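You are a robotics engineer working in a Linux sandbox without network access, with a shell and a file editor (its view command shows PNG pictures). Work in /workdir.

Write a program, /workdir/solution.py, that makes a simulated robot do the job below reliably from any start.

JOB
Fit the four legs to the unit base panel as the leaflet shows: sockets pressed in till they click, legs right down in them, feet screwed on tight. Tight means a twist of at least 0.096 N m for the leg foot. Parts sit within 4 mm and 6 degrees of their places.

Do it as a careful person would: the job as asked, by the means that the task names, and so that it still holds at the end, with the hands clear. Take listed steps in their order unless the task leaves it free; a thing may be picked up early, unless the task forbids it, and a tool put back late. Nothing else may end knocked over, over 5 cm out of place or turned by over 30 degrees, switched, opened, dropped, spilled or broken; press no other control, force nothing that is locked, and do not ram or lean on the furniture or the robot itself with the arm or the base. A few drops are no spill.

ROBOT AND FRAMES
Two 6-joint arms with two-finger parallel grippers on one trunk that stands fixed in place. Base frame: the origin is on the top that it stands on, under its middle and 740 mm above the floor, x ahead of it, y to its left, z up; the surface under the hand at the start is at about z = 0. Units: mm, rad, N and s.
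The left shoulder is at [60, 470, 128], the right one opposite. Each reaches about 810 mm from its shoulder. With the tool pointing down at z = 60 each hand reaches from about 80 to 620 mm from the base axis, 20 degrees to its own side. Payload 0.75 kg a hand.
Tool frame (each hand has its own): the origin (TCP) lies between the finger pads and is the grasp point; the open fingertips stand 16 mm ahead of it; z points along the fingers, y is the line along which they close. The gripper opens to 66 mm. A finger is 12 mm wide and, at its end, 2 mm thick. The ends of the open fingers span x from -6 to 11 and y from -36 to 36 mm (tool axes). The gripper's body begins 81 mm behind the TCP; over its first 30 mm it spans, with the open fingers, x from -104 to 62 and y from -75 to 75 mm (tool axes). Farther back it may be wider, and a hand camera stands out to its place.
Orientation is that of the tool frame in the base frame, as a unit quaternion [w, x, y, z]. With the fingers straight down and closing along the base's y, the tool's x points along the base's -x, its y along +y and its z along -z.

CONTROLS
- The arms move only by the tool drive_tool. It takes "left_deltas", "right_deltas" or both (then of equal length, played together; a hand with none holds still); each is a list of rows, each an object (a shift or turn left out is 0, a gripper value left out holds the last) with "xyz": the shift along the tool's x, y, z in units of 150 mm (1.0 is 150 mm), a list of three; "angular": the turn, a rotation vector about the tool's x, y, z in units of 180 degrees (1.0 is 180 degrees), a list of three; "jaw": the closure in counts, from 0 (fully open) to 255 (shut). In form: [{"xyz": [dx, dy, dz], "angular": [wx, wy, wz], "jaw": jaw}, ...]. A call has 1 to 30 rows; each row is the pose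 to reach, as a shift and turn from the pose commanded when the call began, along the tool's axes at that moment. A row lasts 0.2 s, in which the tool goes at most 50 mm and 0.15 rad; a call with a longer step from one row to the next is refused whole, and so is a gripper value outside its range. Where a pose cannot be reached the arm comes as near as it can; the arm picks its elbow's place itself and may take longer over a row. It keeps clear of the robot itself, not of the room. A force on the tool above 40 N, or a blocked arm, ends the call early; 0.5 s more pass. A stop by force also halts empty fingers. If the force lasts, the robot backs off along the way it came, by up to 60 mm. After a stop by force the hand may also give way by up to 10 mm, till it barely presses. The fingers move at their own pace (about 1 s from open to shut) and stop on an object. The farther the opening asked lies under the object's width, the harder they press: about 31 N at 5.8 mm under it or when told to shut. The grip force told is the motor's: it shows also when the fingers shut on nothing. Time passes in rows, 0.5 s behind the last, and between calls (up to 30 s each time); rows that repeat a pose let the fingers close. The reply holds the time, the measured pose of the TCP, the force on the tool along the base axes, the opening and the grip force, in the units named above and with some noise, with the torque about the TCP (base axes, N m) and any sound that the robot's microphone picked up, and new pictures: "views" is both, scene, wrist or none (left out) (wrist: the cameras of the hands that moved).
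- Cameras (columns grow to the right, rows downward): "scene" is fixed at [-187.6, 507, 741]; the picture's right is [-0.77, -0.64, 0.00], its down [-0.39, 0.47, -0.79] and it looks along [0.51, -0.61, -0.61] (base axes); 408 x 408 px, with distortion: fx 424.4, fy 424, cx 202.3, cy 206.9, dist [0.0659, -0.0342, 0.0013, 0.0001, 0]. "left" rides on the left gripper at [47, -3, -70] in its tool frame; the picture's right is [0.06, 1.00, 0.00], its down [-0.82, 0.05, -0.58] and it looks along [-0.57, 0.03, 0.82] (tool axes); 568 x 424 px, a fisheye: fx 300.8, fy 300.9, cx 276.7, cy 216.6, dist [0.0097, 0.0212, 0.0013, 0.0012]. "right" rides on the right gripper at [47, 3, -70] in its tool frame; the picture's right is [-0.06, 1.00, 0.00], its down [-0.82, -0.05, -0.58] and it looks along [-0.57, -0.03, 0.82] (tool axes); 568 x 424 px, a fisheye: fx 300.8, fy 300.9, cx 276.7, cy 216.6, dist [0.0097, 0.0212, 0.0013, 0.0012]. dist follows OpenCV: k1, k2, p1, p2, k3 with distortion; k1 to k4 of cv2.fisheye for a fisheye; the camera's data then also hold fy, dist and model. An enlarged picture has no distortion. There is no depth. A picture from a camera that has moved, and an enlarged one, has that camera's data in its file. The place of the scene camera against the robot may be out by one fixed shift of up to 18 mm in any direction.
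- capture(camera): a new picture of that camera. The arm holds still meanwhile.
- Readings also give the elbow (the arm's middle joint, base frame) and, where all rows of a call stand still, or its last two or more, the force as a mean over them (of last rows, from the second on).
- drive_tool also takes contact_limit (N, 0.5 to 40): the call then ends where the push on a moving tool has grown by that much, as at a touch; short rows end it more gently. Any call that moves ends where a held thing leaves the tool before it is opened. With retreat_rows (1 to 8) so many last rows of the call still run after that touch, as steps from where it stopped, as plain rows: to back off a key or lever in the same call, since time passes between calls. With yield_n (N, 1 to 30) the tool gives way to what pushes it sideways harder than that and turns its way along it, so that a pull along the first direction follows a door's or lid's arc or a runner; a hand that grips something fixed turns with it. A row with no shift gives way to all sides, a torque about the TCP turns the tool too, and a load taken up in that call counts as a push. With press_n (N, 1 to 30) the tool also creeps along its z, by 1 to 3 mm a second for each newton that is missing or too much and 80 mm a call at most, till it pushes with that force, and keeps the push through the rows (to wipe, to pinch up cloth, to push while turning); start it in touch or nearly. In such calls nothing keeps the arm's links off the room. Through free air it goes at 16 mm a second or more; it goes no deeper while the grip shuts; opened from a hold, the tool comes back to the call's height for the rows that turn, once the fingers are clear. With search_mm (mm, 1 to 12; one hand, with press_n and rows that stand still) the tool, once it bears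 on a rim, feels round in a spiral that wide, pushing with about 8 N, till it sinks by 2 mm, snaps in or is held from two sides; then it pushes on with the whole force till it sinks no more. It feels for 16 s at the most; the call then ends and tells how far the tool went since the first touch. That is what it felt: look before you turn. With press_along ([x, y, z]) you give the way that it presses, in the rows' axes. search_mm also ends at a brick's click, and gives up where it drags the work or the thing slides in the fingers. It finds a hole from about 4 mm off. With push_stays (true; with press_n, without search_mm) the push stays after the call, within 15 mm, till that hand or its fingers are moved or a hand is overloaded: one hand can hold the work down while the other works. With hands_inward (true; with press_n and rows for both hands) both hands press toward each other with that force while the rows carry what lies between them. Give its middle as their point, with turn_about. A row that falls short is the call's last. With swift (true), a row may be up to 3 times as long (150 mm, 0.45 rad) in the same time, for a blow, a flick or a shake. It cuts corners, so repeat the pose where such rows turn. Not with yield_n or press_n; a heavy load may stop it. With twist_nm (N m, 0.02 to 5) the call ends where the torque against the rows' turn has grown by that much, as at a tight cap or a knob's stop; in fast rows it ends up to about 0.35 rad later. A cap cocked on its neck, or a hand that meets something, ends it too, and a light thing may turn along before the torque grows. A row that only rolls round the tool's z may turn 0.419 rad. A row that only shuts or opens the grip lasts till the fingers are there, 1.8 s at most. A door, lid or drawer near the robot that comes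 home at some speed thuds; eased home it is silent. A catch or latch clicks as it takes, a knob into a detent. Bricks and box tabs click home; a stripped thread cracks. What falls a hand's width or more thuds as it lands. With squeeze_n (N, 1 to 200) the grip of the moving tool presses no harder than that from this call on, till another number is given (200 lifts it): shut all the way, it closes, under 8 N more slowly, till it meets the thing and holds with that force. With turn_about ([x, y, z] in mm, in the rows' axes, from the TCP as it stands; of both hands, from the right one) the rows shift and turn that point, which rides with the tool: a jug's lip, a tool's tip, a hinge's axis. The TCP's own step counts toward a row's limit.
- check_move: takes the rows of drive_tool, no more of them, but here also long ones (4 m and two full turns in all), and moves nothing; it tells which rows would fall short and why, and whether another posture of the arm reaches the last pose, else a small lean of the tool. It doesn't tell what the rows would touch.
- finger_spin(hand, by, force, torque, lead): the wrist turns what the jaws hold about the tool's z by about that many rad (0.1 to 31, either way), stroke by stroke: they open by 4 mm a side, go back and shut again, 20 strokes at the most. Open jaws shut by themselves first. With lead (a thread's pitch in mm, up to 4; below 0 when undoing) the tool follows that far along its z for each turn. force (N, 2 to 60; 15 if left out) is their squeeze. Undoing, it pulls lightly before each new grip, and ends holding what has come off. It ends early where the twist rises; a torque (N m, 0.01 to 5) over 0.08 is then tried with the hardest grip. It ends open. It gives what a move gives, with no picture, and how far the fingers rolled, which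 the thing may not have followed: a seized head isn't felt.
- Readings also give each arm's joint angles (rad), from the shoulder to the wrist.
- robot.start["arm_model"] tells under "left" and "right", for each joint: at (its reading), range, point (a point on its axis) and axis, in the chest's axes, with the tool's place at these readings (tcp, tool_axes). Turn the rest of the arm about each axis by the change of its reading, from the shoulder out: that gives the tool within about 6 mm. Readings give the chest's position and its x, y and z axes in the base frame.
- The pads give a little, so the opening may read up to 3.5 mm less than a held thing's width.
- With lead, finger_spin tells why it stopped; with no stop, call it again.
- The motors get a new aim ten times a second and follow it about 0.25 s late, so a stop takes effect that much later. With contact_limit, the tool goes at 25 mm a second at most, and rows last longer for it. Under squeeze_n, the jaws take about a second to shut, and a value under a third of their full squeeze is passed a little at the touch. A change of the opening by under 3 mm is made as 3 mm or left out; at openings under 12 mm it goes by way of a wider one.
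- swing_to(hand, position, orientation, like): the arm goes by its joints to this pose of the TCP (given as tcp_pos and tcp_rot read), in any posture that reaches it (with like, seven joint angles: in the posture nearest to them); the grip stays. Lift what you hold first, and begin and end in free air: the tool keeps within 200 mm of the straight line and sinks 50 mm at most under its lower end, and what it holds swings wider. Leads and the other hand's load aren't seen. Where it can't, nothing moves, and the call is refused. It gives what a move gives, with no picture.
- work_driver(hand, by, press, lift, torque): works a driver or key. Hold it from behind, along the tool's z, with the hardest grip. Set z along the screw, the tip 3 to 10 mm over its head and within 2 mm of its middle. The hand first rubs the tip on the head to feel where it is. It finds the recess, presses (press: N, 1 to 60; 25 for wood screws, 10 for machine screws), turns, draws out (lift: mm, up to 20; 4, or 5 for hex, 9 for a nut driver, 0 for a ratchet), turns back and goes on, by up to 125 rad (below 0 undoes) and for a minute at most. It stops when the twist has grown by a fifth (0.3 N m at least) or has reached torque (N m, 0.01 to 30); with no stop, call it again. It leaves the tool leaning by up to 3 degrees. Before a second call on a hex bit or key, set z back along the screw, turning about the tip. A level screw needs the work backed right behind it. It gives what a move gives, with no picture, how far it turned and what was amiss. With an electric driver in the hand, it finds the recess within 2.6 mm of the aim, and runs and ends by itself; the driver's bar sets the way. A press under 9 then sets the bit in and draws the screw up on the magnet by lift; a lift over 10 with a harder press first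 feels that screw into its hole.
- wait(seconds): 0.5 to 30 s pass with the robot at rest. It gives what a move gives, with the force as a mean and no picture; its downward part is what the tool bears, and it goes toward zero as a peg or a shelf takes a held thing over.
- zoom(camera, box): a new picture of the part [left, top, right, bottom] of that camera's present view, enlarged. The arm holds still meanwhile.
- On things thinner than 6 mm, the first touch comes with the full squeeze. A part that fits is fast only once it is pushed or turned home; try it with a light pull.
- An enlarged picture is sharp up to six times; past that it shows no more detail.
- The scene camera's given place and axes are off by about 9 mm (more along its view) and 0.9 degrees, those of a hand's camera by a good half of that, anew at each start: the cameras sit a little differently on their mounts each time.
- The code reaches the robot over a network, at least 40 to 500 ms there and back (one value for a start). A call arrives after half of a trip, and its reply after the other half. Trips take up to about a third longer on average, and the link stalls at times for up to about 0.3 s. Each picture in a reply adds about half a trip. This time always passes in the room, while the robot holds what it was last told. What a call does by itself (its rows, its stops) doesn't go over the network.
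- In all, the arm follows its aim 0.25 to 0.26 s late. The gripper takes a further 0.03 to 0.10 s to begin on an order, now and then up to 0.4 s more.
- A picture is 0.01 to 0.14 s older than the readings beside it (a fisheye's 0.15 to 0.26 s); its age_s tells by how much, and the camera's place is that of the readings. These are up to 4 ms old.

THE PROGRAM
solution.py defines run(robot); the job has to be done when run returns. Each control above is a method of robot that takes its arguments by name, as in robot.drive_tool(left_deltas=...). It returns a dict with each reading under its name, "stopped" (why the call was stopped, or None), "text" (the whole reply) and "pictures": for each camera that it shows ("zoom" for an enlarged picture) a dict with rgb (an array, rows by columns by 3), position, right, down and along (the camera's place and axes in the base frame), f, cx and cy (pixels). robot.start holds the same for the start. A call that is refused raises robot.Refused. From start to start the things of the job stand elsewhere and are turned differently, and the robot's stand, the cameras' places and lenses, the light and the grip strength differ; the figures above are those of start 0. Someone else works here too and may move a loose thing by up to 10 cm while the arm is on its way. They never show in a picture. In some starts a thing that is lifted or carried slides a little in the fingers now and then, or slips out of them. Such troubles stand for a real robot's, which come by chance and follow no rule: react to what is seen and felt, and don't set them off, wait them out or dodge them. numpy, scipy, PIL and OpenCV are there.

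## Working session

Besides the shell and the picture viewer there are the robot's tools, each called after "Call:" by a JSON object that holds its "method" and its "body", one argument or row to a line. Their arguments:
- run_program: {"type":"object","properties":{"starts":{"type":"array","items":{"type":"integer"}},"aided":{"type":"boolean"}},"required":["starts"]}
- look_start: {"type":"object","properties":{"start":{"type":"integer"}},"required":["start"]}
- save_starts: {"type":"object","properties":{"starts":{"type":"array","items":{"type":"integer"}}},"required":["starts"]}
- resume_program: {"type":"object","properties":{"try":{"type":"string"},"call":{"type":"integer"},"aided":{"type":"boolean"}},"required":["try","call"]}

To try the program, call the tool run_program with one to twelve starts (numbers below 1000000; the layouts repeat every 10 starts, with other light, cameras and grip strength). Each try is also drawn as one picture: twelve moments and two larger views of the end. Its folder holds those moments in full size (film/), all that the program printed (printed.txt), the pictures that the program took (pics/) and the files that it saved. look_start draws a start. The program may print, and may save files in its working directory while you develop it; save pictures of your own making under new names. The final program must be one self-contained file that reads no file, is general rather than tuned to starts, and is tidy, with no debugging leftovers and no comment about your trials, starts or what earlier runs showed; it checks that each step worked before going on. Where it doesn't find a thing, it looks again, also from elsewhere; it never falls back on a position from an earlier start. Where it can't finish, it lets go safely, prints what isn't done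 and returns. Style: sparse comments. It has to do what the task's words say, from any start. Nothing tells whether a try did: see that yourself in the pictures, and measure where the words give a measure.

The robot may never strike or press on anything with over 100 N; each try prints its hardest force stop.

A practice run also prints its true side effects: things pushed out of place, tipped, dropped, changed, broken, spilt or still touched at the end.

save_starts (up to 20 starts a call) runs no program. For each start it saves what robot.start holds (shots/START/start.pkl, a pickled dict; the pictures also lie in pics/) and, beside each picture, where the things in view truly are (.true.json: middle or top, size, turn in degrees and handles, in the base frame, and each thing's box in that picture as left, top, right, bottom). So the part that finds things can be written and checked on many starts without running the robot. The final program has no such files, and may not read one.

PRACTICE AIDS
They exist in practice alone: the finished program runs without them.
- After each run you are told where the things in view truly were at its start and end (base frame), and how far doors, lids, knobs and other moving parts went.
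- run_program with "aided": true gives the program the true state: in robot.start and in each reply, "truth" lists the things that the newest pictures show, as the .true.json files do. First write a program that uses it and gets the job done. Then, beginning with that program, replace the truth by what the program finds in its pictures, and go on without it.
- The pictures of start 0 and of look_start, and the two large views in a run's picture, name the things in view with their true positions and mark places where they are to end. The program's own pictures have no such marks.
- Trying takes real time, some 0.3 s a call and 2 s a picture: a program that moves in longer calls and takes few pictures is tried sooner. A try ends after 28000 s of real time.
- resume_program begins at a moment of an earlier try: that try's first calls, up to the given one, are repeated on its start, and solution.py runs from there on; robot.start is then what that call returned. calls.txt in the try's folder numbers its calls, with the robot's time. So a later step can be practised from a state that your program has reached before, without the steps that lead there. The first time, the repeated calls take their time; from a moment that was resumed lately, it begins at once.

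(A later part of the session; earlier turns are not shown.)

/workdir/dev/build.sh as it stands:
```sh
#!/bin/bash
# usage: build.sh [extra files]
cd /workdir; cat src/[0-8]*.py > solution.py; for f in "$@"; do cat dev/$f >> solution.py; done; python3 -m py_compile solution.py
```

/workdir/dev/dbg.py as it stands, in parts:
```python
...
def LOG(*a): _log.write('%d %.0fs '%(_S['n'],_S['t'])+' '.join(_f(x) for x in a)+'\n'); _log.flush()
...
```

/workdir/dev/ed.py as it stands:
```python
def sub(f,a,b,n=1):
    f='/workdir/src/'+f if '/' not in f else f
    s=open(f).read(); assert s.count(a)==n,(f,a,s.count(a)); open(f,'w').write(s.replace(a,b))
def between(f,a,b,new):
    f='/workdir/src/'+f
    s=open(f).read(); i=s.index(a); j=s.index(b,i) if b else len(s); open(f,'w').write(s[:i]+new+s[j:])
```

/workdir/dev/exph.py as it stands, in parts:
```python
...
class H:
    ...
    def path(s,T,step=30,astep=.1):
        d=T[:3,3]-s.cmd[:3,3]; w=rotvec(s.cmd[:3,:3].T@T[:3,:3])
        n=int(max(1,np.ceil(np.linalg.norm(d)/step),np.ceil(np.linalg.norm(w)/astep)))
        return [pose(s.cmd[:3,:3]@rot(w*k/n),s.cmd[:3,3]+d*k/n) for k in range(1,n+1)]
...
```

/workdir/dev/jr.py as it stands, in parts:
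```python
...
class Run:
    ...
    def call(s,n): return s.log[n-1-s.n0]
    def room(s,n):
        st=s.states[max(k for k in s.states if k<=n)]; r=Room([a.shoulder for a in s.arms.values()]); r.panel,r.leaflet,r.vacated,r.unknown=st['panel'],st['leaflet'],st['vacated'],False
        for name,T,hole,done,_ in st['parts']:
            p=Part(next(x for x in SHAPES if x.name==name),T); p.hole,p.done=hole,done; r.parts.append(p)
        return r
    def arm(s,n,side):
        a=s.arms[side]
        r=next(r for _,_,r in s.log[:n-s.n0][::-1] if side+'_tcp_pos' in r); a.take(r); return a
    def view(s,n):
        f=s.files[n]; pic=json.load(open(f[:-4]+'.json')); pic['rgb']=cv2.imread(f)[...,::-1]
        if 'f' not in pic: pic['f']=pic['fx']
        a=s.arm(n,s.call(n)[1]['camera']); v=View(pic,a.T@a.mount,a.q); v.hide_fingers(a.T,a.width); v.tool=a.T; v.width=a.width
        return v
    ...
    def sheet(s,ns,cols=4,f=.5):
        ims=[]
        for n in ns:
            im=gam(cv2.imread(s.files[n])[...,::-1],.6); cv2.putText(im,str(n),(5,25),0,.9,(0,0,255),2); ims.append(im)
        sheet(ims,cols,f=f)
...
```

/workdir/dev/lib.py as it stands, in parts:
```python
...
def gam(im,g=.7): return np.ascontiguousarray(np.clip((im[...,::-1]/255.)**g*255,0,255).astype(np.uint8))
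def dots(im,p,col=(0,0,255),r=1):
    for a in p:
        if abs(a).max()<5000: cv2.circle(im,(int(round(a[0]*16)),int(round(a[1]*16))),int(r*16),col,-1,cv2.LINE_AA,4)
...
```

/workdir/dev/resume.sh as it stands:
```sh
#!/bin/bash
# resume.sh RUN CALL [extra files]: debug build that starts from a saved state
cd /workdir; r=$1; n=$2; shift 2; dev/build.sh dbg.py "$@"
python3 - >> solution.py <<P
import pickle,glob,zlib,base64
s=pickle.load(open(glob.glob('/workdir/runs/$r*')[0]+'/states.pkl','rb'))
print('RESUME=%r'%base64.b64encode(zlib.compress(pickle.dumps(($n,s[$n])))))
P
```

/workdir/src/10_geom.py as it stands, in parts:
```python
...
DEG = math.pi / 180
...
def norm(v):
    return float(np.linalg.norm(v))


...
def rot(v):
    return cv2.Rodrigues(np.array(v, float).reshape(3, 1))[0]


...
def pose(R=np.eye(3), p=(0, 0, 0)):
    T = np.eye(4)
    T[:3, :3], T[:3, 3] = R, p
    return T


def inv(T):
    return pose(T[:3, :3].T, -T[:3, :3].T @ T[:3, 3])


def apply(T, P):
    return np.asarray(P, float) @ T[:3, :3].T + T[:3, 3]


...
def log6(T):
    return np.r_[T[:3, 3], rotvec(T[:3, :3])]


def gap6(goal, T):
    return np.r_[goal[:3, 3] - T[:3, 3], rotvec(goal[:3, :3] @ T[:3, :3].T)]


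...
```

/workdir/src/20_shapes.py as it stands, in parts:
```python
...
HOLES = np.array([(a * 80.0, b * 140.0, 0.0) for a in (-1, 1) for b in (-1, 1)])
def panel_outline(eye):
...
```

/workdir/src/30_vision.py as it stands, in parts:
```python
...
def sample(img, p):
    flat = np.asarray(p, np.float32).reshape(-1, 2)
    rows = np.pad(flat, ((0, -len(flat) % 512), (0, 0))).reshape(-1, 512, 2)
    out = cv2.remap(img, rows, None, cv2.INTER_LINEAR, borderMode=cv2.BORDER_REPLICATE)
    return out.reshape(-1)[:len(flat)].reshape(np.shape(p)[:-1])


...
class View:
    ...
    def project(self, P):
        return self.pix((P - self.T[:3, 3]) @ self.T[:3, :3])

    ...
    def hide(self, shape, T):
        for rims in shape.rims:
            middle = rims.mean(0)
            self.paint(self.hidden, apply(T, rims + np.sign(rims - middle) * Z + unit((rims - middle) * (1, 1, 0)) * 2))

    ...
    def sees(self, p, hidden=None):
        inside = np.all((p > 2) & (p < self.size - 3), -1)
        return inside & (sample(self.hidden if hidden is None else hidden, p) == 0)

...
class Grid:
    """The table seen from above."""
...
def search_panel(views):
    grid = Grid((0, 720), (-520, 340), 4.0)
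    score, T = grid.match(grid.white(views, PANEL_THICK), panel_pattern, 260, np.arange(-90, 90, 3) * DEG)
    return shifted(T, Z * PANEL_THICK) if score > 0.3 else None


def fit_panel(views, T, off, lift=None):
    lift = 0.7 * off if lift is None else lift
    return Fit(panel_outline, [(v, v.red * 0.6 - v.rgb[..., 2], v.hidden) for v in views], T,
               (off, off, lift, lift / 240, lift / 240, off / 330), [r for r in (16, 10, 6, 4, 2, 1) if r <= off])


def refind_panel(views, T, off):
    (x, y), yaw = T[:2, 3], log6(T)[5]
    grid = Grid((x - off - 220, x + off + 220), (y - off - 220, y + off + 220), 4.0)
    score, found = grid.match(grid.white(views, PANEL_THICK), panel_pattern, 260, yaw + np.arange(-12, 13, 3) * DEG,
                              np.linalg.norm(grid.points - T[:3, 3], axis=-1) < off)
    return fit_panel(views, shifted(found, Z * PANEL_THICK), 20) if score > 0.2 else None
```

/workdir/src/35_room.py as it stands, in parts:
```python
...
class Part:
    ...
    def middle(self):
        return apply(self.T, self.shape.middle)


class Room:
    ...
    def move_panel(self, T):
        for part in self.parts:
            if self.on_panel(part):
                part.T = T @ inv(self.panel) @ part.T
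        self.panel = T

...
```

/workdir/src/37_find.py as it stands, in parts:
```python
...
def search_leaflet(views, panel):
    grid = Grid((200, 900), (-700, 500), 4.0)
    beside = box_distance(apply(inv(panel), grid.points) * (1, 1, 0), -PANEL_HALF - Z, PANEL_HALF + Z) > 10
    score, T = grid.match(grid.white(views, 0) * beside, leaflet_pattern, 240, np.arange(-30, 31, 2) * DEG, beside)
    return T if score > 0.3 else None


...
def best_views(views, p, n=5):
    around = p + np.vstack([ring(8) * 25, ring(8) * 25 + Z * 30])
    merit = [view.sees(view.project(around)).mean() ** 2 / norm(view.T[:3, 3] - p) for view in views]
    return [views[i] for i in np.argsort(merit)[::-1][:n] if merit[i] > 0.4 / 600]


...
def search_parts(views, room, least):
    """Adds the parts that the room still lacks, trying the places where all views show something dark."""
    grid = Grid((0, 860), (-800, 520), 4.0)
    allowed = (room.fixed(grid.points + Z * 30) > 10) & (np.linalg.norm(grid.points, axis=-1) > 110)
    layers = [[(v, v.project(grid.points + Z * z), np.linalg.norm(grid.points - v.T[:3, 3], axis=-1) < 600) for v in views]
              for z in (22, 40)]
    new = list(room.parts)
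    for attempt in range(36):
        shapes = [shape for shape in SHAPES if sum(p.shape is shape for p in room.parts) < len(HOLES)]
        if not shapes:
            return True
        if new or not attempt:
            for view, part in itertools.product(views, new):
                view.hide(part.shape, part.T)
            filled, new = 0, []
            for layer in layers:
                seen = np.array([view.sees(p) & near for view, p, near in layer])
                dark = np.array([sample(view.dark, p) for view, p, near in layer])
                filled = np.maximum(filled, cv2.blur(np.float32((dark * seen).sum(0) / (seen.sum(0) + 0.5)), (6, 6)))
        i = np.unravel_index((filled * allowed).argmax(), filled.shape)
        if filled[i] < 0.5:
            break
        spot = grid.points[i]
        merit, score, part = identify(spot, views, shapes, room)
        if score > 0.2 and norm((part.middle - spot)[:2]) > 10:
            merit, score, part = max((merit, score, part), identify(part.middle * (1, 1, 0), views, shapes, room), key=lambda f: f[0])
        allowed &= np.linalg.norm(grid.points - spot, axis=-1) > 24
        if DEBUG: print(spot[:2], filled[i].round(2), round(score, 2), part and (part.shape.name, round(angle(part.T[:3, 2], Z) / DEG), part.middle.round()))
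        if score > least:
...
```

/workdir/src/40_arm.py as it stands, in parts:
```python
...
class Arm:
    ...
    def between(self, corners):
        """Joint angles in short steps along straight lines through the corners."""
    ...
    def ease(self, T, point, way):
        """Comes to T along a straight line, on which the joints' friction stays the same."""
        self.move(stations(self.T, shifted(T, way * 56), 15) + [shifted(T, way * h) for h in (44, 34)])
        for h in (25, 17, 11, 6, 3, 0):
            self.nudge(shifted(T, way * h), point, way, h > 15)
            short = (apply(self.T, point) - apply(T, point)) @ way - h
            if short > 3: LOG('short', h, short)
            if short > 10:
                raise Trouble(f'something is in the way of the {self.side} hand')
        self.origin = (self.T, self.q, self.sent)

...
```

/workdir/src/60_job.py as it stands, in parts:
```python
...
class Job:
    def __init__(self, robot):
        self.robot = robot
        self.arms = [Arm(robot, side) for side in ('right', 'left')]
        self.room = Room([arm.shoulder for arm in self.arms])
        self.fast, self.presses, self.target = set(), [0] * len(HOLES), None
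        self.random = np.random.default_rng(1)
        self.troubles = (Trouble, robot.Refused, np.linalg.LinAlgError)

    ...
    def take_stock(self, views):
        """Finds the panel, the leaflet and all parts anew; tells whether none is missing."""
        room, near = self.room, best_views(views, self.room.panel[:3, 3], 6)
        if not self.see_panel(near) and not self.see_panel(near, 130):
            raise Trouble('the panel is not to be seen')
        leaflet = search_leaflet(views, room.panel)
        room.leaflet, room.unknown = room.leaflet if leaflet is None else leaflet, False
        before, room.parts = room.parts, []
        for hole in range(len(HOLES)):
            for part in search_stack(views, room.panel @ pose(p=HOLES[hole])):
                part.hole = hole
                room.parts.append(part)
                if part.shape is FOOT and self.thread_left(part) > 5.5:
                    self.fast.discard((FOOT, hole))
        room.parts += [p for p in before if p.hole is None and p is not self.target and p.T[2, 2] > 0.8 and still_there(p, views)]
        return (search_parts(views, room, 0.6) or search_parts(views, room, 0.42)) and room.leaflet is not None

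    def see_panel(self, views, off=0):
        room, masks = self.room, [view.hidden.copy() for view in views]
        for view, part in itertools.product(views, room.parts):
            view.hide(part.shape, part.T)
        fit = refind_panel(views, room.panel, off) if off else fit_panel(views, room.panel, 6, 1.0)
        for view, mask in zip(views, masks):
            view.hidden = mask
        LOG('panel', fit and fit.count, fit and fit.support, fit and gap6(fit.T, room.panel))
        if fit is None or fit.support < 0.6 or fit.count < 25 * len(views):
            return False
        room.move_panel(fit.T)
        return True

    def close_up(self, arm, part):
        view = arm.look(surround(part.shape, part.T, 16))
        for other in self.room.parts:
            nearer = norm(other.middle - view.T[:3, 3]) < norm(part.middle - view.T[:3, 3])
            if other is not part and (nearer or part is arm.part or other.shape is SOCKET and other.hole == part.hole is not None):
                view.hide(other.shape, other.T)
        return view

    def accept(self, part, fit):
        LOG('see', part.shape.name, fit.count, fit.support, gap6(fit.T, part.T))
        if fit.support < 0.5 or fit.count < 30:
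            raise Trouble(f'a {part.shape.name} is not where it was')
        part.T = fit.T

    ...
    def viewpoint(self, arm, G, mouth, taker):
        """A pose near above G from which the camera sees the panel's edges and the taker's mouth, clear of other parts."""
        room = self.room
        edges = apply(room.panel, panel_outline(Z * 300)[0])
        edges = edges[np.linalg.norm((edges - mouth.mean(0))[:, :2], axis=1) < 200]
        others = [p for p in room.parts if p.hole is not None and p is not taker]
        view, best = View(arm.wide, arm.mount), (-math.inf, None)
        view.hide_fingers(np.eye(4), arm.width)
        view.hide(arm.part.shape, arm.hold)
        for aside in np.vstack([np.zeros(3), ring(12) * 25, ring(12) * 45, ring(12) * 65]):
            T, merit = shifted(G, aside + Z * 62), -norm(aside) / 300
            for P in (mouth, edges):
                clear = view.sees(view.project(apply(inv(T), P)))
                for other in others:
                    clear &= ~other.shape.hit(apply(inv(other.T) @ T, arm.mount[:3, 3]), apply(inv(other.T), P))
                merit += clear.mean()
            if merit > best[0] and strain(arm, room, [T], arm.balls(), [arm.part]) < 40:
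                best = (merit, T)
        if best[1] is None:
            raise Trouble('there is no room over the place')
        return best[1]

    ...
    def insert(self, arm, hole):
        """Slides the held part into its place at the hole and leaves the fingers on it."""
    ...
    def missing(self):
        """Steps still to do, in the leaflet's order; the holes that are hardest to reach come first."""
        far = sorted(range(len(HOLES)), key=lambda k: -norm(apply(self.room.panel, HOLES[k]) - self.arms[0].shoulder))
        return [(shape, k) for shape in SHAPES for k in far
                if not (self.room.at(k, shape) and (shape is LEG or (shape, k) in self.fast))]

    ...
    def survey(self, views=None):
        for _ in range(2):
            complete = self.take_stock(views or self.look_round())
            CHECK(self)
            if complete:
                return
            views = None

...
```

```bash
cd /workdir; cat dev/lib.py | head -30; cat > dev/k11.py <<'E'
exec(open('/workdir/dev/jr.py').read())
for d in ('030_start38','030_start45','030_start42'):
    R=Run(d); ns=[n for n in R.files if R.call(n)[0]=='capture' and R.call(n)[1]['camera']!='scene' and n>650 and n<1150]
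    for n in ns:
        if R.call(n-1)[0]!='zoom': continue
        v=R.view(n); room=R.room(n); a=R.arm(n,'right')
        for p in room.parts: v.hide(p.shape,p.T)
        held=np.eye(4); 
        tr=[t for t in R.call(n)[2].get('truth',[]) if 'panel' in t['name']]
        out=[]
        for f in (fit_panel([v],room.panel,6,1.0),fit_panel([v],room.panel,20,1.0),refind_panel([v],room.panel,40)):
            out.append(f and '%d %.2f %s'%(f.count,f.support,(log6(f.T)[[0,1,5]]*[1,1,57.3]).round(1)))
        print(d,n,(log6(room.panel)[[0,1,5]]*[1,1,57.3]).round(1),tr and (tr[0]['centre'][:2],tr[0]['yaw']),out)
R=Run('030_start38'); R.sheet([896,897,898],3,.8)
E
python3 dev/k11.py
```

```text
import glob,pickle,json,sys,time
for _f in sorted(glob.glob('/workdir/src/[0-8]*.py')): exec(compile(open(_f).read(),_f,'exec'))
DEBUG=False
np.set_printoptions(suppress=True,linewidth=220,precision=2)
def rp(r,h):
    w,x,y,z=r[h+'_tcp_rot']; return pose(Rotation.from_quat([x,y,z,w]).as_matrix(),r[h+'_tcp_pos'])
def gam(im,g=.7): return np.ascontiguousarray(np.clip((im[...,::-1]/255.)**g*255,0,255).astype(np.uint8))
def dots(im,p,col=(0,0,255),r=1):
    for a in p:
        if abs(a).max()<5000: cv2.circle(im,(int(round(a[0]*16)),int(round(a[1]*16))),int(r*16),col,-1,cv2.LINE_AA,4)
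def sheet(ims,n,path='/workdir/v/z.png',f=1):
    h=max(i.shape[0] for i in ims);w=max(i.shape[1] for i in ims)
    ims=[np.pad(i,((0,h-i.shape[0]),(0,w-i.shape[1]),(0,0))) for i in ims]
    ims+=[ims[0]*0]*(-len(ims)%n)
    cv2.imwrite(path,cv2.resize(np.vstack([np.hstack(ims[i:i+n]) for i in range(0,len(ims),n)]),None,fx=f,fy=f,interpolation=cv2.INTER_AREA))
def plot(x,y,c=None,title='',w=260,h=220):
    im=np.full((h,w,3),255,np.uint8); x=np.asarray(x,float); y=np.asarray(y,float)
    x0,x1,y0,y1=x.min(),x.max()+1e-9,y.min(),y.max()+1e-9
    f=lambda a,b:(int(10+(a-x0)/(x1-x0)*(w-20)),int(h-10-(b-y0)/(y1-y0)*(h-40)))
    cv2.line(im,f(x0,0),f(x1,0),(200,200,200)); cv2.line(im,f(0,y0),f(0,y1),(200,200,200))
    for i in range(len(x)):
        k=0 if c is None else float(np.clip(c[i],-1,1)); cv2.circle(im,f(x[i],y[i]),2,(int(max(-k,0)*255),int((1-abs(k))*170),int(max(k,0)*255)),-1)
    cv2.putText(im,'%s x %.3g..%.3g y %.3g..%.3g'%(title,x0,x1,y0,y1),(2,14),0,.38,(0,0,0),1); cv2.rectangle(im,(0,0),(w-1,h-1),(0,0,0))
    return im
030_start38 707 [ 408.1 -142.6    0.9] ([403.0, -157.0], -92.0) ['10 0.15 [ 409.1 -147.5    0.9]', '88 0.98 [ 412.2 -151.1   -0.9]', '90 0.98 [ 413.  -151.4   -0.7]']
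030_start38 897 [ 408.1 -142.6    0.9] ([408.0, -163.0], -92.0) ['7 0.07 [ 410.7 -142.5    1. ]', '93 0.96 [ 418.3 -156.5   -1.7]', '93 0.96 [ 418.2 -156.2   -1.8]']
030_start38 994 [ 417.8 -157.5   -1.6] ([408.0, -163.0], -92.0) ['107 0.93 [ 418.9 -156.3   -1.7]', '107 0.93 [ 418.9 -156.3   -1.7]', '116 1.00 [ 418.2 -156.1   -1.8]']
030_start45 708 [ 404.8 -148.     0.5] ([402.0, -157.0], -92.0) ['13 0.19 [ 404.7 -153.3    0.5]', '89 0.98 [ 409.7 -156.4   -1.2]', '89 0.98 [ 410.  -156.8   -1. ]']
030_start45 897 [ 404.8 -148.     0.5] ([407.0, -164.0], -93.0) ['16 0.13 [ 407.6 -147.8    0.1]', '154 0.91 [ 412.2 -162.7   -2.4]', '155 0.91 [ 412.2 -162.8   -2.4]']
030_start45 994 [ 413.1 -160.8   -2.5] ([407.0, -164.0], -93.0) ['86 1.00 [ 412.8 -162.9   -2.6]', '86 1.00 [ 412.8 -162.9   -2.6]', '86 1.00 [ 412.8 -162.9   -2.5]']
030_start45 1148 [ 412.8 -162.9   -2.6] ([407.0, -164.0], -93.0) ['136 0.78 [ 414.  -163.    -2.4]', '136 0.78 [ 414.  -163.    -2.4]', '136 0.78 [ 414.2 -163.1   -2.3]']
030_start42 687 [ 405.1 -143.7    0.9] ([400.0, -156.0], -91.0) ['36 0.41 [ 408.  -144.7   -0.4]', '91 0.99 [ 407.6 -151.8   -0.7]', '92 0.99 [ 408.  -152.1   -0.5]']
030_start42 1006 [ 411.4 -158.5   -1.7] ([405.0, -163.0], -92.0) ['93 0.83 [ 412.  -158.5   -1.7]', '93 0.83 [ 412.  -158.5   -1.7]', '93 0.82 [ 412.3 -158.5   -1.7]']
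```

```bash
cd /workdir; cat runs/030*/log.txt | awk '$3=="short"{print $5,$4}' | sort -rn | head -8 | tr '\n' ';'; python3 - <<'E'
import sys; sys.path.insert(0,'dev')
from ed import *
between('60_job.py',"    def see_panel(self, views, off=0):","    def close_up(",'''    def see_panel(self, views, search=False):
        """Follows the loose panel, and what stands on it, to where the views show it."""
        room, masks = self.room, [view.hidden.copy() for view in views]
        for view, part in itertools.product(views, room.parts):
            view.hide(part.shape, part.T)
        for off in (6, 20, 130)[:2 + search]:
            fit = refind_panel(views, room.panel, off) if off > 20 else fit_panel(views, room.panel, off, 1.0)
            LOG('panel', off, fit and fit.count, fit and fit.support, fit and gap6(fit.T, room.panel))
            found = fit is not None and fit.support > 0.6 and fit.count >= 25 * len(views)
            if found:
                room.move_panel(fit.T)
                break
        for view, mask in zip(views, masks):
            view.hidden = mask
        return found

''')
sub('60_job.py',"""        room, near = self.room, best_views(views, self.room.panel[:3, 3], 6)
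        if not self.see_panel(near) and not self.see_panel(near, 130):
""","""        room = self.room
        if not self.see_panel(best_views(views, room.panel[:3, 3], 6), search=True):
""")
sub('60_job.py',"fit.support < 0.5 or fit.count < 30","fit.support < 0.5 or fit.count < 20")
sub('40_arm.py',"if short > 10:","if short > 12:")
sub('40_arm.py',"if short > 3: LOG","if short > 7: LOG")
E
grep -h ' panel [0-9]' runs/030*/log.txt runs/029*/log.txt | awk '{ if ($5<0.8) print $1,$4,$5 }' | tr '\n' ';'
```

```text
6.59 25;6.52 17;5.76 17;5.69 25;5.50 17;5.46 6;5.23 17;4.94 0;475 0 0.00;707 10 0.15;897 6 0.07;975 60 0.10;975 549 0.72;478 0 0.00;1318 236 0.56;1318 304 0.70;287 129 0.73;497 0 0.00;120 40 0.75;687 36 0.42;925 539 0.62;987 263 0.54;708 1 0.01;897 16 0.14;975 144 0.19;975 687 0.79;1346 142 0.61;120 32 0.78;476 0 0.00;1237 640 0.70;473 0 0.00;587 0 0.00;1245 624 0.75;1254 650 0.77;
```

```bash
cd /workdir; python3 - <<'E'
import sys; sys.path.insert(0,'dev')
from ed import *
between('60_job.py',"    def see_panel(self, views, search=False):","    def close_up(",'''    def see_panel(self, views, search=False):
        """Follows the loose panel, and what stands on it, to where the views show it."""
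        room, masks = self.room, [view.hidden.copy() for view in views]
        for view, part in itertools.product(views, room.parts):
            view.hide(part.shape, part.T)
        fits = [fit_panel(views, room.panel, off, 1.0) for off in (6, 20)]
        if search:
            fits.append(refind_panel(views, room.panel, 130))
        for view, mask in zip(views, masks):
            view.hidden = mask
        fit = max(filter(None, fits), key=lambda fit: fit.count * (1.2 if fit is fits[0] else 1))
        LOG('panel', fit.count, fit.support, gap6(fit.T, room.panel), fits.index(fit))
        if fit.support < (0.45 if search else 0.6) or fit.count < 25 * max(len(views), 1):
            return False
        room.move_panel(fit.T)
        return True

''')
E
cat > dev/k12.py <<'E'
exec(open('/workdir/dev/jr.py').read())
R=Run('030_start39'); vs=R.survey(1250,1319); room=R.room(1318); near=best_views(vs,room.panel[:3,3],6); ims=[]
for v in near:
    for p in room.parts: v.hide(p.shape,p.T)
    im=gam(v.rgb,.7); P,N=panel_outline(apply(inv(room.panel),v.T[:3,3])); p=v.project(apply(room.panel,P)); dots(im,p[v.sees(p)]); ims.append(im)
    f=fit_panel([v],room.panel,6,1.0); print(f.count,round(f.support,2),gap6(f.T,room.panel)*[1,1,1,57,57,57])
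sheet(ims,3,f=.7)
E
python3 dev/k12.py
```

```text
126 1.0 [-0.01  0.92  0.02 -0.01  0.   -0.03]
59 1.0 [ 1.08  2.38  0.08  0.02 -0.01 -0.04]
177 0.96 [ 3.14 -0.61 -0.48 -0.07  0.05  0.36]
80 1.0 [ 0.19 -0.09 -0.   -0.03 -0.04  0.15]
```

View /workdir/v/z.png

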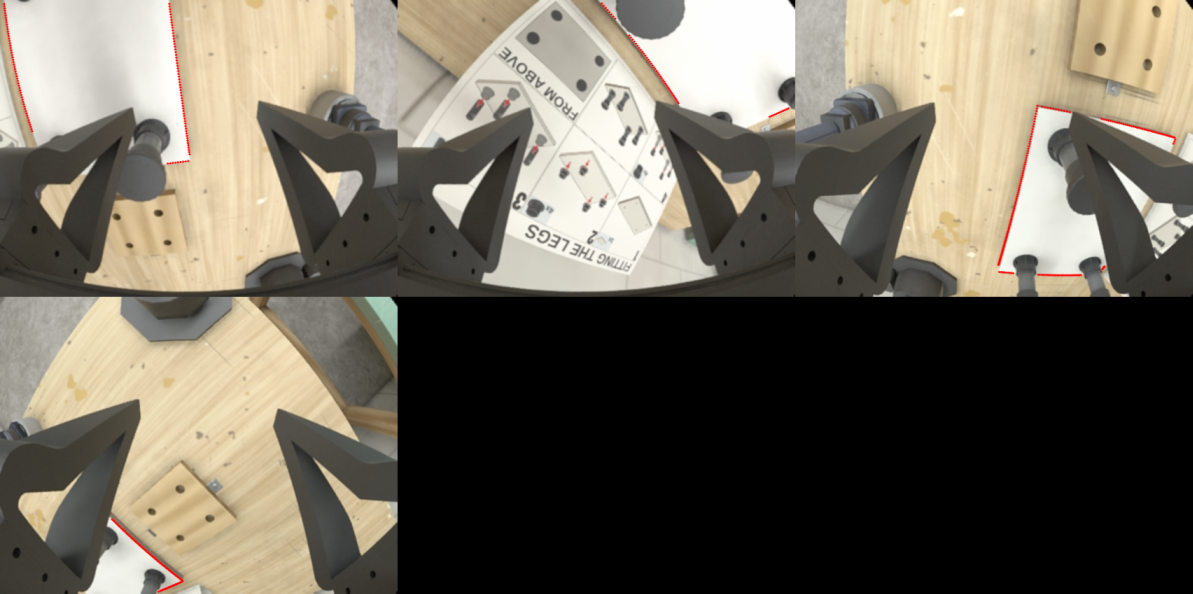

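```bash
cd /workdir; python3 - <<'E'
import sys; sys.path.insert(0,'dev')
from ed import *
sub('60_job.py',"""        if not self.see_panel(best_views(views, room.panel[:3, 3], 6), search=True):
""","""        near = [view for hole in HOLES for view in best_views(views, apply(room.panel, hole), 2)]
        if not self.see_panel(list(dict.fromkeys(near)), search=True):
""")
E
cat > dev/k12.py <<'E'
exec(open('/workdir/dev/jr.py').read())
def LOG(*a):
    if a[0]=='panel': print('%d %.2f'%a[1:3],a[4],end=' ')
for d in sorted(glob.glob('/workdir/runs/030*')):
    R=Run(d.split('/')[-1])
    for n in [int(l.split()[0]) for l in open(d+'/log.txt') if 'STOCK' in l][1:]:
        vs=R.survey(n-66,n+1); job=Job.__new__(Job); job.room=R.room(n-66); job.fast=set(); job.target=None
        t=time.time(); print(d[-2:],n,len(vs),end=' | '); ok=job.take_stock(vs)
        tr=[t for k in range(n-66,n) for t in R.call(k)[2].get('truth') or [] if 'panel' in t['name']]
        print(ok,(log6(job.room.panel)[[0,1,5]]*[1,1,57.3]).round(1),tr and (tr[-1]['centre'][:2],tr[-1]['yaw']),''.join(p.shape.name[0] for p in job.room.parts if p.hole is not None),'%.0fs'%(time.time()-t))
E
python3 dev/k12.py
```

```text
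36 1198 20 | 741 0.96 0 True [ 399.5 -106.5    1. ] ([392.0, -101.0], -89.0) slfslfslfslf 2s
37 475 20 | 593 0.76 0 True [ 340.3 -148.7    0.2] ([349.0, -148.0], -90.0) slslslsl 2s
37 1198 20 | 543 0.75 0 True [ 336.  -150.    -0.8] ([344.0, -150.0], -91.0) slfslfslfslf 1s
38 975 20 | 691 0.72 2 True [ 417.6 -157.5   -1.6] ([408.0, -163.0], -92.0) slslfslslf 3s
38 1365 20 | 576 0.86 0 True [ 415.  -152.4   -2.5] ([406.0, -159.0], -93.0) slfslfslfslf 2s
39 946 20 | 983 0.91 0 True [ 404.9 -157.5   -0.8] ([398.0, -154.0], -90.0) slslfslslf 2s
39 1318 20 | 597 0.71 1 True [ 402.4 -154.6   -1.1] ([396.0, -151.0], -90.0) slfslfslfslf 1sTraceback (most recent call last):
  File "/workdir/dev/k12.py", line 7, in <module>
    vs=R.survey(n-66,n+1); job=Job.__new__(Job); job.room=R.room(n-66); job.fast=set(); job.target=None
                                                          ~~~~~~^^^^^^
  File "<string>", line 15, in room
ValueError: max() iterable argument is empty
```

```bash
cd /workdir; python3 - <<'E'
import glob,re,numpy as np
for d in sorted(glob.glob('/workdir/runs/02[4579]*')+glob.glob('/workdir/runs/030*')):
    prev='';k=0;out=[]
    for l in open(d+'/log.txt'):
        w=l.split()
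        if len(w)<3: continue
        if w[2]=='----': k=0
        if w[2]=='see' and prev=='held':
            k+=1; g=np.array([float(x) for x in re.findall(r'-?\d+\.\d*',l.split('[')[1])])
            if np.linalg.norm(g[:3])>3.5 or np.linalg.norm(g[3:5])>3: out.append('%s:%s#%d %.0fmm %.0fdeg'%(w[0],w[3],k,np.linalg.norm(g[:3]),np.linalg.norm(g[3:5])))
        prev=w[2]
    if out: print(d[-11:],out)
E
grep -l -i -e 'slipped' -e 'left the' -e 'thud' runs/0*/log.txt | head
```

```text
/024_start1 ['116:socket#1 2mm 4deg', '119:socket#2 2mm 4deg', '219:socket#1 3mm 7deg', '286:socket#1 3mm 9deg', '385:leg#3 12mm 11deg', '389:leg#4 16mm 15deg', '900:foot#1 3mm 5deg', '903:foot#2 2mm 4deg', '1056:foot#1 11mm 20deg']
/024_start2 ['191:socket#2 12mm 2deg', '206:socket#3 9mm 10deg', '277:socket#2 2mm 12deg', '309:leg#1 2mm 4deg']
/024_start3 ['193:socket#1 6mm 7deg', '197:socket#2 11mm 4deg', '212:socket#3 5mm 3deg', '216:socket#4 15mm 2deg', '277:socket#1 5mm 14deg', '697:foot#2 2mm 3deg', '1033:foot#1 6mm 10deg']
/024_start6 ['154:socket#1 2mm 5deg', '222:socket#1 2mm 10deg', '293:socket#2 2mm 9deg']
/024_start7 ['119:socket#2 6mm 0deg', '250:socket#1 2mm 6deg', '445:foot#2 2mm 3deg']
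027_start25 ['303:socket#3 4mm 0deg', '362:leg#4 5mm 4deg', '386:leg#6 2mm 4deg', '477:leg#2 4mm 2deg', '500:leg#4 5mm 4deg', '525:leg#6 3mm 4deg', '633:leg#3 4mm 3deg', '659:leg#6 6mm 6deg']
027_start27 ['271:socket#1 3mm 8deg']
027_start28 ['310:socket#3 4mm 0deg', '371:leg#4 4mm 4deg']
027_start29 ['192:socket#1 9mm 2deg', '1055:foot#2 4mm 3deg']
029_start32 ['257:socket#1 2mm 3deg', '260:socket#2 2mm 3deg']
029_start34 ['344:leg#2 5mm 1deg']
030_start36 ['994:foot#1 4mm 5deg']
030_start37 ['250:socket#1 1mm 5deg']
030_start40 ['222:socket#2 5mm 1deg', '258:socket#1 2mm 4deg']
030_start41 ['712:foot#2 2mm 4deg']
030_start45 ['902:foot#3 3mm 4deg']
runs/016_start0/log.txt
runs/026_start24/log.txt
runs/028_start24/log.txt
```

```bash
cd /workdir; dev/resume.sh 025_start24 483 t5.py; echo "SEED=3; NDROP=4" >> solution.py
```

```text
(no output)
```

Call:
{"method": "resume_program", "body": {
  "try": "025_start24",
  "call": 483,
  "aided": true
}}

```text
start 24: the program ran to its end; ended at 1095 s after 314 calls; force stops 0; side effects: none; picture: runs/031_start24/film.png
truly, at the start (base frame, mm): unit leg middle [196.0, -270.0, 48.0], turned 128.0 degrees; unit leg middle [323.0, -399.0, 48.0], turned 66.0 degrees; unit leg middle [393.0, -393.0, 48.0], turned -89.0 degrees; unit leg middle [436.0, -444.0, 48.0], turned -97.0 degrees; leg socket middle [476.0, 278.0, 22.0], turned 62.0 degrees; leg foot middle [215.0, -477.0, 21.0], turned -84.0 degrees; leg socket middle [422.0, 138.0, 28.0], turned -90.0 degrees; leg foot middle [435.0, -640.0, 21.0], turned -5.0 degrees; leg socket middle [338.0, 222.0, 28.0], turned -90.0 degrees; leg foot middle [400.0, -537.0, 21.0], turned 0.0 degrees; leg socket middle [316.0, 73.0, 22.0],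 turned 0.0 degrees; leg foot middle [519.0, -511.0, 21.0], turned -135.0 degrees; unit base panel middle [400.0, -150.0, 9.0], turned -90.0 degrees
truly, at the end (base frame, mm): unit leg middle [318.0, -8.0, 71.0], turned 121.0 degrees; unit leg middle [478.0, -7.0, 71.0], turned 106.0 degrees; unit leg middle [479.0, -287.0, 71.0], turned -64.0 degrees; unit leg middle [318.0, -288.0, 71.0], turned -61.0 degrees; leg socket middle [479.0, -287.0, 28.0], turned -76.0 degrees; leg foot middle [478.0, -7.0, 134.0], turned -124.0 degrees; leg socket middle [318.0, -8.0, 28.0], turned -108.0 degrees; leg foot middle [479.0, -287.0, 134.0], turned -33.0 degrees; leg socket middle [319.0, -288.0, 28.0], turned -126.0 degrees; leg foot middle [318.0, -8.0, 134.0], turned 5.0 degrees; leg socket middle [478.0, -7.0, 28.0], turned 51.0 degrees; leg foot middle [318.0, -288.0, 134.0], turned 57.0 degrees; unit base panel middle [398.0, -147.0, 9.0], turned -90.0 degrees; leaflet middle [650.0, -211.0, 133.0], turned -90.0 degrees
left 0
```

```bash
cd /workdir; grep -e dropped -e TRUE -e STOCK -e '----' -e '####' -e '!' runs/031*/log.txt | cut -c1-250
```

```text
500 637s    ! drive_tool heard: thud
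500 637s dropped [ 498.5 -319.4  198.1]
517 660s    ! drive_tool heard: thud
517 660s dropped [ 351.  -404.6  178.7]
534 682s    ! drive_tool heard: thud
534 682s dropped [ 370.3 -463.3  181. ]
538 688s #### test a foot is not where it was
600 767s STOCK 12 panel [ 394.9 -151.8   -0.2] leaflet True s0+ l0- s1+ l1- s2+ l2- s3+ l3- f(496,-381,19|179) f(422,-578,24|79) f(355,-472,19|179) f(215,-566,21|0)
601 767s TRUE [('foot', [221, -563, 21], 0), ('foot', [360, -469, 21], 180), ('foot', [428, -574, 25], 79), ('foot', [501, -376, 21], 180)]
601 767s ---- carry foot 3 right [ 215.9 -566.5   21.4] 37.00 False
636 818s ---- carry foot 1 right [ 422.5 -578.9   24.5] 60.00 False
670 873s ---- carry foot 2 right [ 355.4 -473.    19.2] 135.00 [ 421.2 -598.3   20.3]
699 944s ---- carry foot 2 right [ 421.2 -578.3   24.8] 37.00 False
733 985s ---- carry foot 0 right [ 496.8 -381.2   19.7] 135.00 [ 434.6 -600.7   20.5]
762 1053s ---- carry foot 0 right [ 434.6 -580.7   25. ] 37.00 False
```

```bash
cd /workdir; cat dev/c6.py dev/k4.py dev/surveys.py; du -sh runs; df -h . | tail -1
```

```text
exec(open('/workdir/dev/sv.py').read().split("if __name__")[0])
LOG=lambda *a:None
for d in sorted(glob.glob('/workdir/runs/01[12]_*'))[eval('slice(%s)'%sys.argv[1])]:
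    start,log,out=pickle.load(open(d+'/log.pkl','rb')); tr=truth_of(log)
    class Rb: Refused=KeyError
    rb=Rb(); rb.start=start; job=Job(rb); room=job.room; room.unknown=False
    for t in tr:
        c=np.array(t['centre'],float)
        if 'panel' in t['name']: room.panel=pose(p=c+Z*9)
        elif 'leaflet' in t['name']: room.leaflet=pose(rot(Z*(t['yaw']+90)*DEG),c*[1,1,0])@pose(p=(-96,0,0))
        else:
            S={'socket':SOCKET,'leg':LEG,'foot':FOOT}[t['name'].split()[-1]]; R=rot(Z*t['yaw']*DEG)@rot(Y*t['tilt']*DEG)
            room.parts.append(Part(S,pose(R,c-R@S.middle)))
    t0=time.time(); out=[]
    while job.missing():
        S,k=job.missing()[0]
        part,arm,g,stop=plan_carry(job.arms,room,S,k)
        c=strain(arm,room,[part.T@g],hand_balls(66),[part])
        out.append('%s%d%s %.0f(%.0f)%s'%(S.name[0],k,arm.side[0],angle(g[:3,2],-Z)/DEG*np.sign(g[2,0]*-1+1e-9),c,'' if stop is None else '>%s'%stop[:2,3].round()))
        if stop is not None: part.T=stop
        else:
            part.T=room.seat(k,S); part.hole=k; job.fast.add((S,k))
            if S is FOOT:
                a,tilt,f,l=plan_stroke(job.arms,room,part); out.append('[%s %.0f %.0f]'%(a.side[0],tilt/DEG,(f-l)/DEG))
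    print(d[-7:],' '.join(out),'%.0fs'%(time.time()-t0))
exec(open('/workdir/dev/surveys.py').read())
for name,arms,vs,panel,tr in all_surveys(slice(int(sys.argv[1]),int(sys.argv[1])+1 if len(sys.argv)>2 else None,2)):
    P=[t for t in tr if 'panel' in t['name']]
    off=panel[:3,3]-P[0]['centre']-Z*9 if P else np.zeros(3); out=[]; t0=time.time()
    job=Job.__new__(Job); job.arms=arms; job.room=Room([a.shoulder for a in arms]); job.room.panel=panel; job.fast=set(); job.target=None
    DEBUG=len(sys.argv)>2; ok=job.take_stock(vs)
    for p in job.room.parts:
        t=min(tr,key=lambda t:norm(t['centre']+off-p.middle)); d=norm(t['centre']+off-p.middle); tilt=angle(p.T[:3,2],Z)/DEG
        if p.shape.name not in t['name'] or d>8 or abs(tilt-t['tilt'])>8: out.append('%s %s tilt %.0f vs %s %s t%d d%.0f'%(p.shape.name,p.middle.round(),tilt,t['name'],t['centre'],t['tilt'],d))
    print(name[-7:],ok,len(job.room.parts),out,'%.0fs'%(time.time()-t0),flush=True)
exec(open('/workdir/dev/sv.py').read().split("if __name__")[0])
exec(open('/workdir/dev/jr.py').read())
LOG=lambda *a:None
def all_surveys(sel=None):
    ds=sorted(glob.glob('/workdir/runs/01[12]_*'))+sorted(d for d in glob.glob('/workdir/runs/0[2-9]*') if d[14:17]>='024' and open(d+'/n0.txt').read()=='0')
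    for d in ds[sel or slice(None)]:
        name=d.split('/')[-1]
        if name<'02':
            arms,vs,panel,tr=load(d)
        else:
            R=Run(name); n=min(R.states); vs=R.survey(0,n); panel=R.states[n]['panel']; arms=list(R.arms.values()); tr=truth_of(R.log[:n])
        yield name,arms,vs,panel,tr
3.5G	runs
/dev/vda        252G  4.9G   77G   7% /
```

```bash
cd /workdir; python3 - <<'E'
import sys; sys.path.insert(0,'dev')
from ed import *
sub('30_vision.py',"Grid((0, 720), (-520, 340), 4.0)","Grid((0, 720), (-520, 520), 4.0)")
sub('37_find.py',"Grid((200, 900), (-700, 500), 4.0)","Grid((200, 900), (-700, 700), 4.0)")
sub('37_find.py',"Grid((0, 860), (-800, 520), 4.0)","Grid((0, 860), (-800, 800), 4.0)")
sub('60_job.py',"(Trouble, robot.Refused, np.linalg.LinAlgError)","(Trouble, robot.Refused, ValueError)")
s=open('dev/c6.py').read()
s=s.replace("for d in sorted(glob.glob('/workdir/runs/01[12]_*'))[eval('slice(%s)'%sys.argv[1])]:","for d,D in [(d,D) for D in eval(sys.argv[2]) for d in sorted(glob.glob('/workdir/runs/01[12]_*'))[eval('slice(%s)'%sys.argv[1])]]:")
s=s.replace("c=np.array(t['centre'],float)","c=np.array(t['centre'],float)+(D[0],D[1],0)*np.array(D[3] or 'panel' in t['name'] or 'leaflet' in t['name'])")
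s=s.replace("pose(p=c+Z*9)","pose(rot(Z*D[2]*DEG),c+Z*9)")
s=s.replace("    while job.missing():\n","    while job.missing() and len(out)<30:\n      try:\n").replace("    print(d[-7:],","      except Trouble as e: out.append('FAIL %s%d %s'%(S.name,k,e)); break\n    print(D,d[-7:],")
open('dev/c8.py','w').write(s)
E
(python3 dev/k4.py 0 > v/k4a.txt 2>&1 &  python3 dev/k4.py 1 > v/k4b.txt 2>&1; wait); cat v/k4a.txt v/k4b.txt | cut -c1-200 | awk '{printf "%s; ", $0}'
```

```text
Still running in the background as job /tmp/bash_jobs.1000/270c8d887f2f (pid 6921).
```

```bash
cd /workdir; (python3 dev/c8.py 2,3 "[(50,0,0,0),(0,-50,0,1),(0,50,0,1),(-50,50,0,1),(-50,-50,0,1)]" > v/a.txt 2>&1 & python3 dev/c8.py 2,3 "[(25,0,0,1),(0,0,8,0),(0,0,-8,0),(0,100,0,1),(0,150,0,1)]" > v/b.txt 2>&1; wait); cat v/a.txt v/b.txt
```

```text
(50, 0, 0, 0) _start6 s3l 37(3) s1l 0(0) s2l 37(6)>[ 390. -100.] s2r 0(0) s0l -45(0)>[ 390. -100.] s0r 0(0) l3r 45(3) l1r 30(1) l2r 15(0) l0r 15(2) f3r 0(0)>[ 390. -100.] f3l 45(4) [l 44 105] f1r 30(2) [l 20 160] f2r 15(0) [r 20 170] f0r -15(0) [r 0 190] 52s
(0, -50, 0, 1) _start6 s3r 30(1) s1l 15(0) s2r 45(8) s0l 37(7)>[400. -80.] s0r 0(1) l3r 30(1) l1r 15(0) l2r 0(0) FAIL leg0 no leg can be taken to its place 31s
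(0, 50, 0, 1) _start6 s3l 15(0) s1l 0(0) s2l 30(5)>[340. -50.] s2r 0(0) s0l -30(0)>[340. -50.] s0r 0(0) l3r 45(3) l1r 30(0) l2r 15(0) l0r 0(0) f3r 0(0)>[340. -50.] f3l 30(1) [l 37 140] f1r 37(3) [l 0 190] f2r 15(0) [r 0 190] f0r 0(0) [r 0 190] 58s
(-50, 50, 0, 1) _start6 s3l 0(0) s1l 0(0) s2l 15(4)>[290. -50.] s2r 0(0) s0l -45(0) l3r 45(3) l1r 30(1) l2r 0(0) l0r 15(0) f3r 45(3) [l 20 160] f1r 30(3) [l 0 190] f2r -15(0) [r 0 190] f0r -15(0) [r 0 190] 41s
(-50, -50, 0, 1) _start6 s3l 30(3) s1l 15(3) s2l 30(3)>[350. -80.] s2r 0(0) s0l 30(5)>[350. -80.] s0r 0(0) l3r 30(1) l1r 15(0) l2r 0(0) FAIL leg0 no leg can be taken to its place 34s
(25, 0, 0, 1) _start6 s3l 30(2) s1l 0(0) s2l 37(6)>[ 365. -100.] s2r 0(0) s0l -30(0)>[425. -30.] s0r 15(1) l3r 45(3) l1r 30(0) l2r 15(0) l0r 0(2) f3r 45(3) [l 44 120] f1r 30(2) [l 30 180] f2r 15(0) [r 0 190] f0r 0(0) [r 0 190] 39s
(0, 0, 8, 0) _start6 s3l 15(0) s1l 0(0) s2l -30(0)>[390. -31.] s2r 15(0) s0l 30(6)>[390. -31.] s0r 15(0) l3r 45(3) l1r 15(0) l2r 15(0) l0r 15(2) f3r 45(3) [l 37 130] f1r 15(0) [l 0 190] f2r 15(0) [r 0 190] f0r -15(0) [r 0 190] 40s
(0, 0, -8, 0) _start6 s3l 30(2) s1l 0(0) s2l 30(4)>[341. -92.] s2r 0(0) s0l -30(0)>[341. -92.] s0r 0(0) l3r 45(3) l1r 30(1) l2r 15(0) l0r 15(2) f3r 45(3) [l 44 110] f1r 30(2) [l 0 190] f2r 0(0) [r 0 190] f0r -15(0) [r 0 190] 40s
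(0, 100, 0, 1) _start6 s3l 15(0) s1l 0(0) s2l 15(4)>[340.   0.] s2r 15(0) s0l -45(0) l3r 15(0)>[340.   0.] l3l 15(0) l1r 37(1) l2r 15(0) l0r 0(0) f3r 15(0)>[340.   0.] f3l 15(0) [l 30 160] f1r 45(3) [l 0 190] f2r 15(0) [r 30 160] f0r 0(0) [r 0 190] 68s
(0, 150, 0, 1) _start6 s3l 0(0) s1l -30(0) s2l 45(3) s0l 30(6) l3l 37(3) l1r 30(0)>[340.  50.] l1l 15(0) l2r 30(0) l0r 0(0) f3l 45(6) [l 0 190] f1r 15(0)>[340.  50.] f1l 0(0) [l 0 190] f2r 30(2) [r 37 140] f0r 0(0) [r 0 190] 50s
```

```bash
cat /tmp/bash_jobs.1000/270c8d887f2f/stdout | cut -c1-3000
```

```text
_start2 True 12 [] 43s; _start6 True 12 [] 30s; start10 True 12 [] 28s; start14 True 12 [] 27s; start18 True 12 ['socket [275. 226.  23.] tilt 0 vs leg socket [271.0, 225.0, 22.0] t0 d8'] 34s; _start1 True 12 [] 24s; _start3 True 12 [] 21s; _start7 False 11 [] 69s; start24 True 12 [] 28s; start25 False 11 [] 51s; start28 False 10 [] 36s; start30 True 12 [] 23s; start32 False 11 [] 71s; start34 True 12 [] 26s; start36 True 12 [] 25s; start38 False 11 [] 49s; start40 True 12 [] 50s; start42 False 11 [] 153s; start44 True 12 [] 43s; _start3 True 12 [] 36s; _start7 True 12 [] 22s; start11 True 12 [] 20s; start15 False 11 [] 40s; start19 True 12 [] 29s; _start2 False 11 [] 49s; _start6 True 12 [] 20s; start20 True 12 [] 24s; start27 False 10 [] 74s; start27 False 10 [] 72s; start29 True 12 [] 24s; start31 False 11 [] 41s; start33 True 12 [] 18s; start35 False 10 [] 66s; start37 True 12 [] 68s; start39 True 12 [] 43s; start41 True 12 [] 57s; start43 True 12 [] 45s; start45 False 10 [] 88s; 
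```

```bash
cd /workdir; cat > dev/k13.py <<'E'
exec(open('/workdir/dev/jr.py').read())
ims=[]
for d in sys.argv[1:]:
    R=Run(d); n=min(R.states); views=R.survey(0,n); room=R.room(n)
    grid = Grid((0, 860), (-800, 800), 4.0)
    def mean(z):
        L=[(v, v.project(grid.points + Z * z), np.linalg.norm(grid.points - v.T[:3, 3], axis=-1) < 600) for v in views]
        seen = np.array([view.sees(p) & near for view, p, near in L]); dark = np.array([sample(view.dark, p) for view, p, near in L])
        return cv2.blur(np.float32((dark * seen).sum(0) / (seen.sum(0) + 0.5)), (6, 6)), seen.sum(0)
    a,cnt=mean(22); f=np.maximum(a,mean(40)[0])
    im=cv2.cvtColor(np.uint8(255-f*255),cv2.COLOR_GRAY2BGR); im[cnt==0]=(255,200,200); im[f>.5,2]=160
    for p in room.parts: cv2.circle(im,(int((p.middle[1]+800)/4),int(p.middle[0]/4)),9,(0,200,0),1)
    ims.append(np.pad(im[::-1,::-1],((2,2),(2,2),(0,0))))
sheet(ims,3)
E
python3 dev/k13.py 030_start45 029_start35 027_start27 030_start42 029_start31 030_start38 030_start36 029_start33 030_start44
```

```text
(no output)
```

View /workdir/v/z.png

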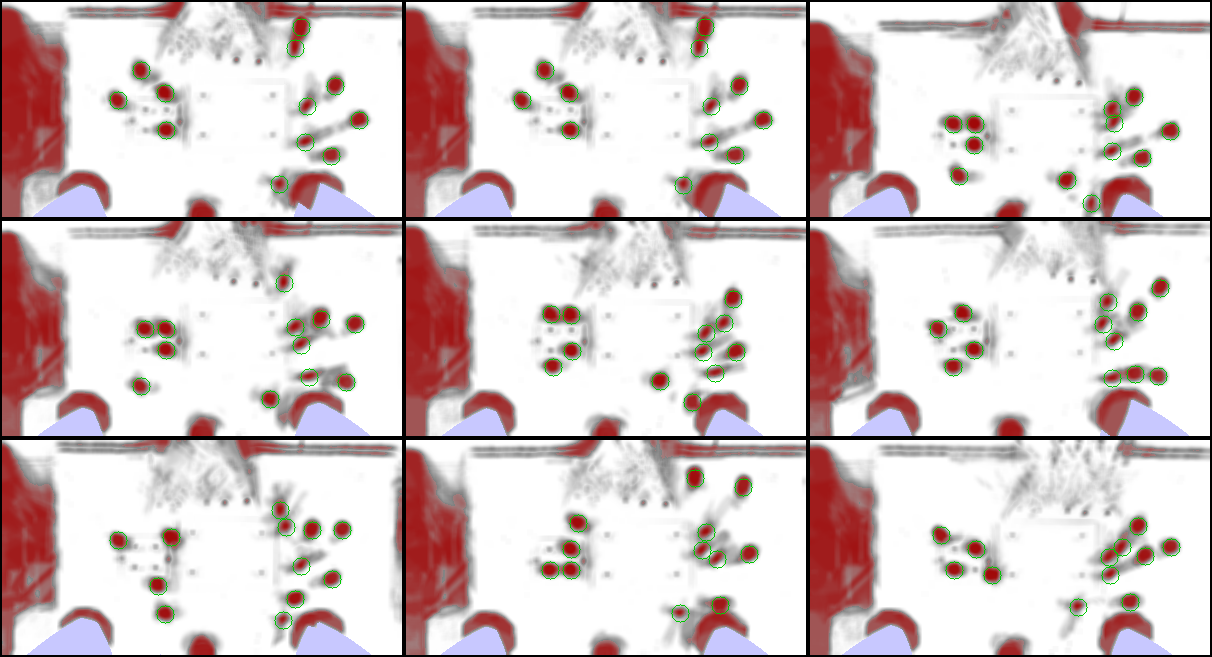

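```bash
cd /workdir; python3 - <<'E'
import sys; sys.path.insert(0,'dev')
from ed import *
sub('37_find.py',"""        i = np.unravel_index((filled * allowed).argmax(), filled.shape)
""","""            # Darkness much wider than a part is the floor beyond the table.
            filled *= 1 - cv2.dilate(cv2.erode(np.uint8(filled > 0.45), np.ones((23, 23))), np.ones((37, 37)))
        i = np.unravel_index((filled * allowed).argmax(), filled.shape)
""")
E
(timeout 560 python3 dev/k4.py 0 > v/k4a.txt 2>&1 &  timeout 560 python3 dev/k4.py 1 > v/k4b.txt 2>&1; wait); cat v/k4a.txt v/k4b.txt | cut -c1-200 | awk '{printf "%s; ", $0}'
```

```text
_start2 True 12 [] 20s; _start6 True 12 [] 24s; start10 True 12 [] 19s; start14 True 12 [] 21s; start18 True 12 ['socket [275. 226.  23.] tilt 0 vs leg socket [271.0, 225.0, 22.0] t0 d8'] 18s; _start1 True 12 [] 23s; _start3 True 12 [] 19s; _start7 True 12 [] 20s; start24 True 12 [] 22s; start25 True 12 [] 45s; start28 True 12 [] 17s; start30 True 12 [] 21s; start32 True 12 [] 22s; start34 True 12 [] 20s; start36 True 12 [] 22s; start38 True 12 [] 20s; start40 True 12 [] 21s; start42 True 12 [] 22s; start44 True 12 [] 21s; _start3 True 12 [] 17s; _start7 True 12 [] 21s; start11 True 12 [] 17s; start15 False 11 [] 25s; start19 True 12 [] 32s; _start2 True 12 [] 22s; _start6 True 12 [] 19s; start20 True 12 [] 20s; start27 True 12 [] 23s; start27 True 12 [] 22s; start29 True 12 [] 24s; start31 True 12 [] 20s; start33 True 12 [] 17s; start35 True 12 [] 44s; start37 True 12 [] 34s; start39 True 12 [] 19s; start41 True 12 [] 25s; start43 True 12 [] 17s; start45 True 12 [] 48s; 
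```

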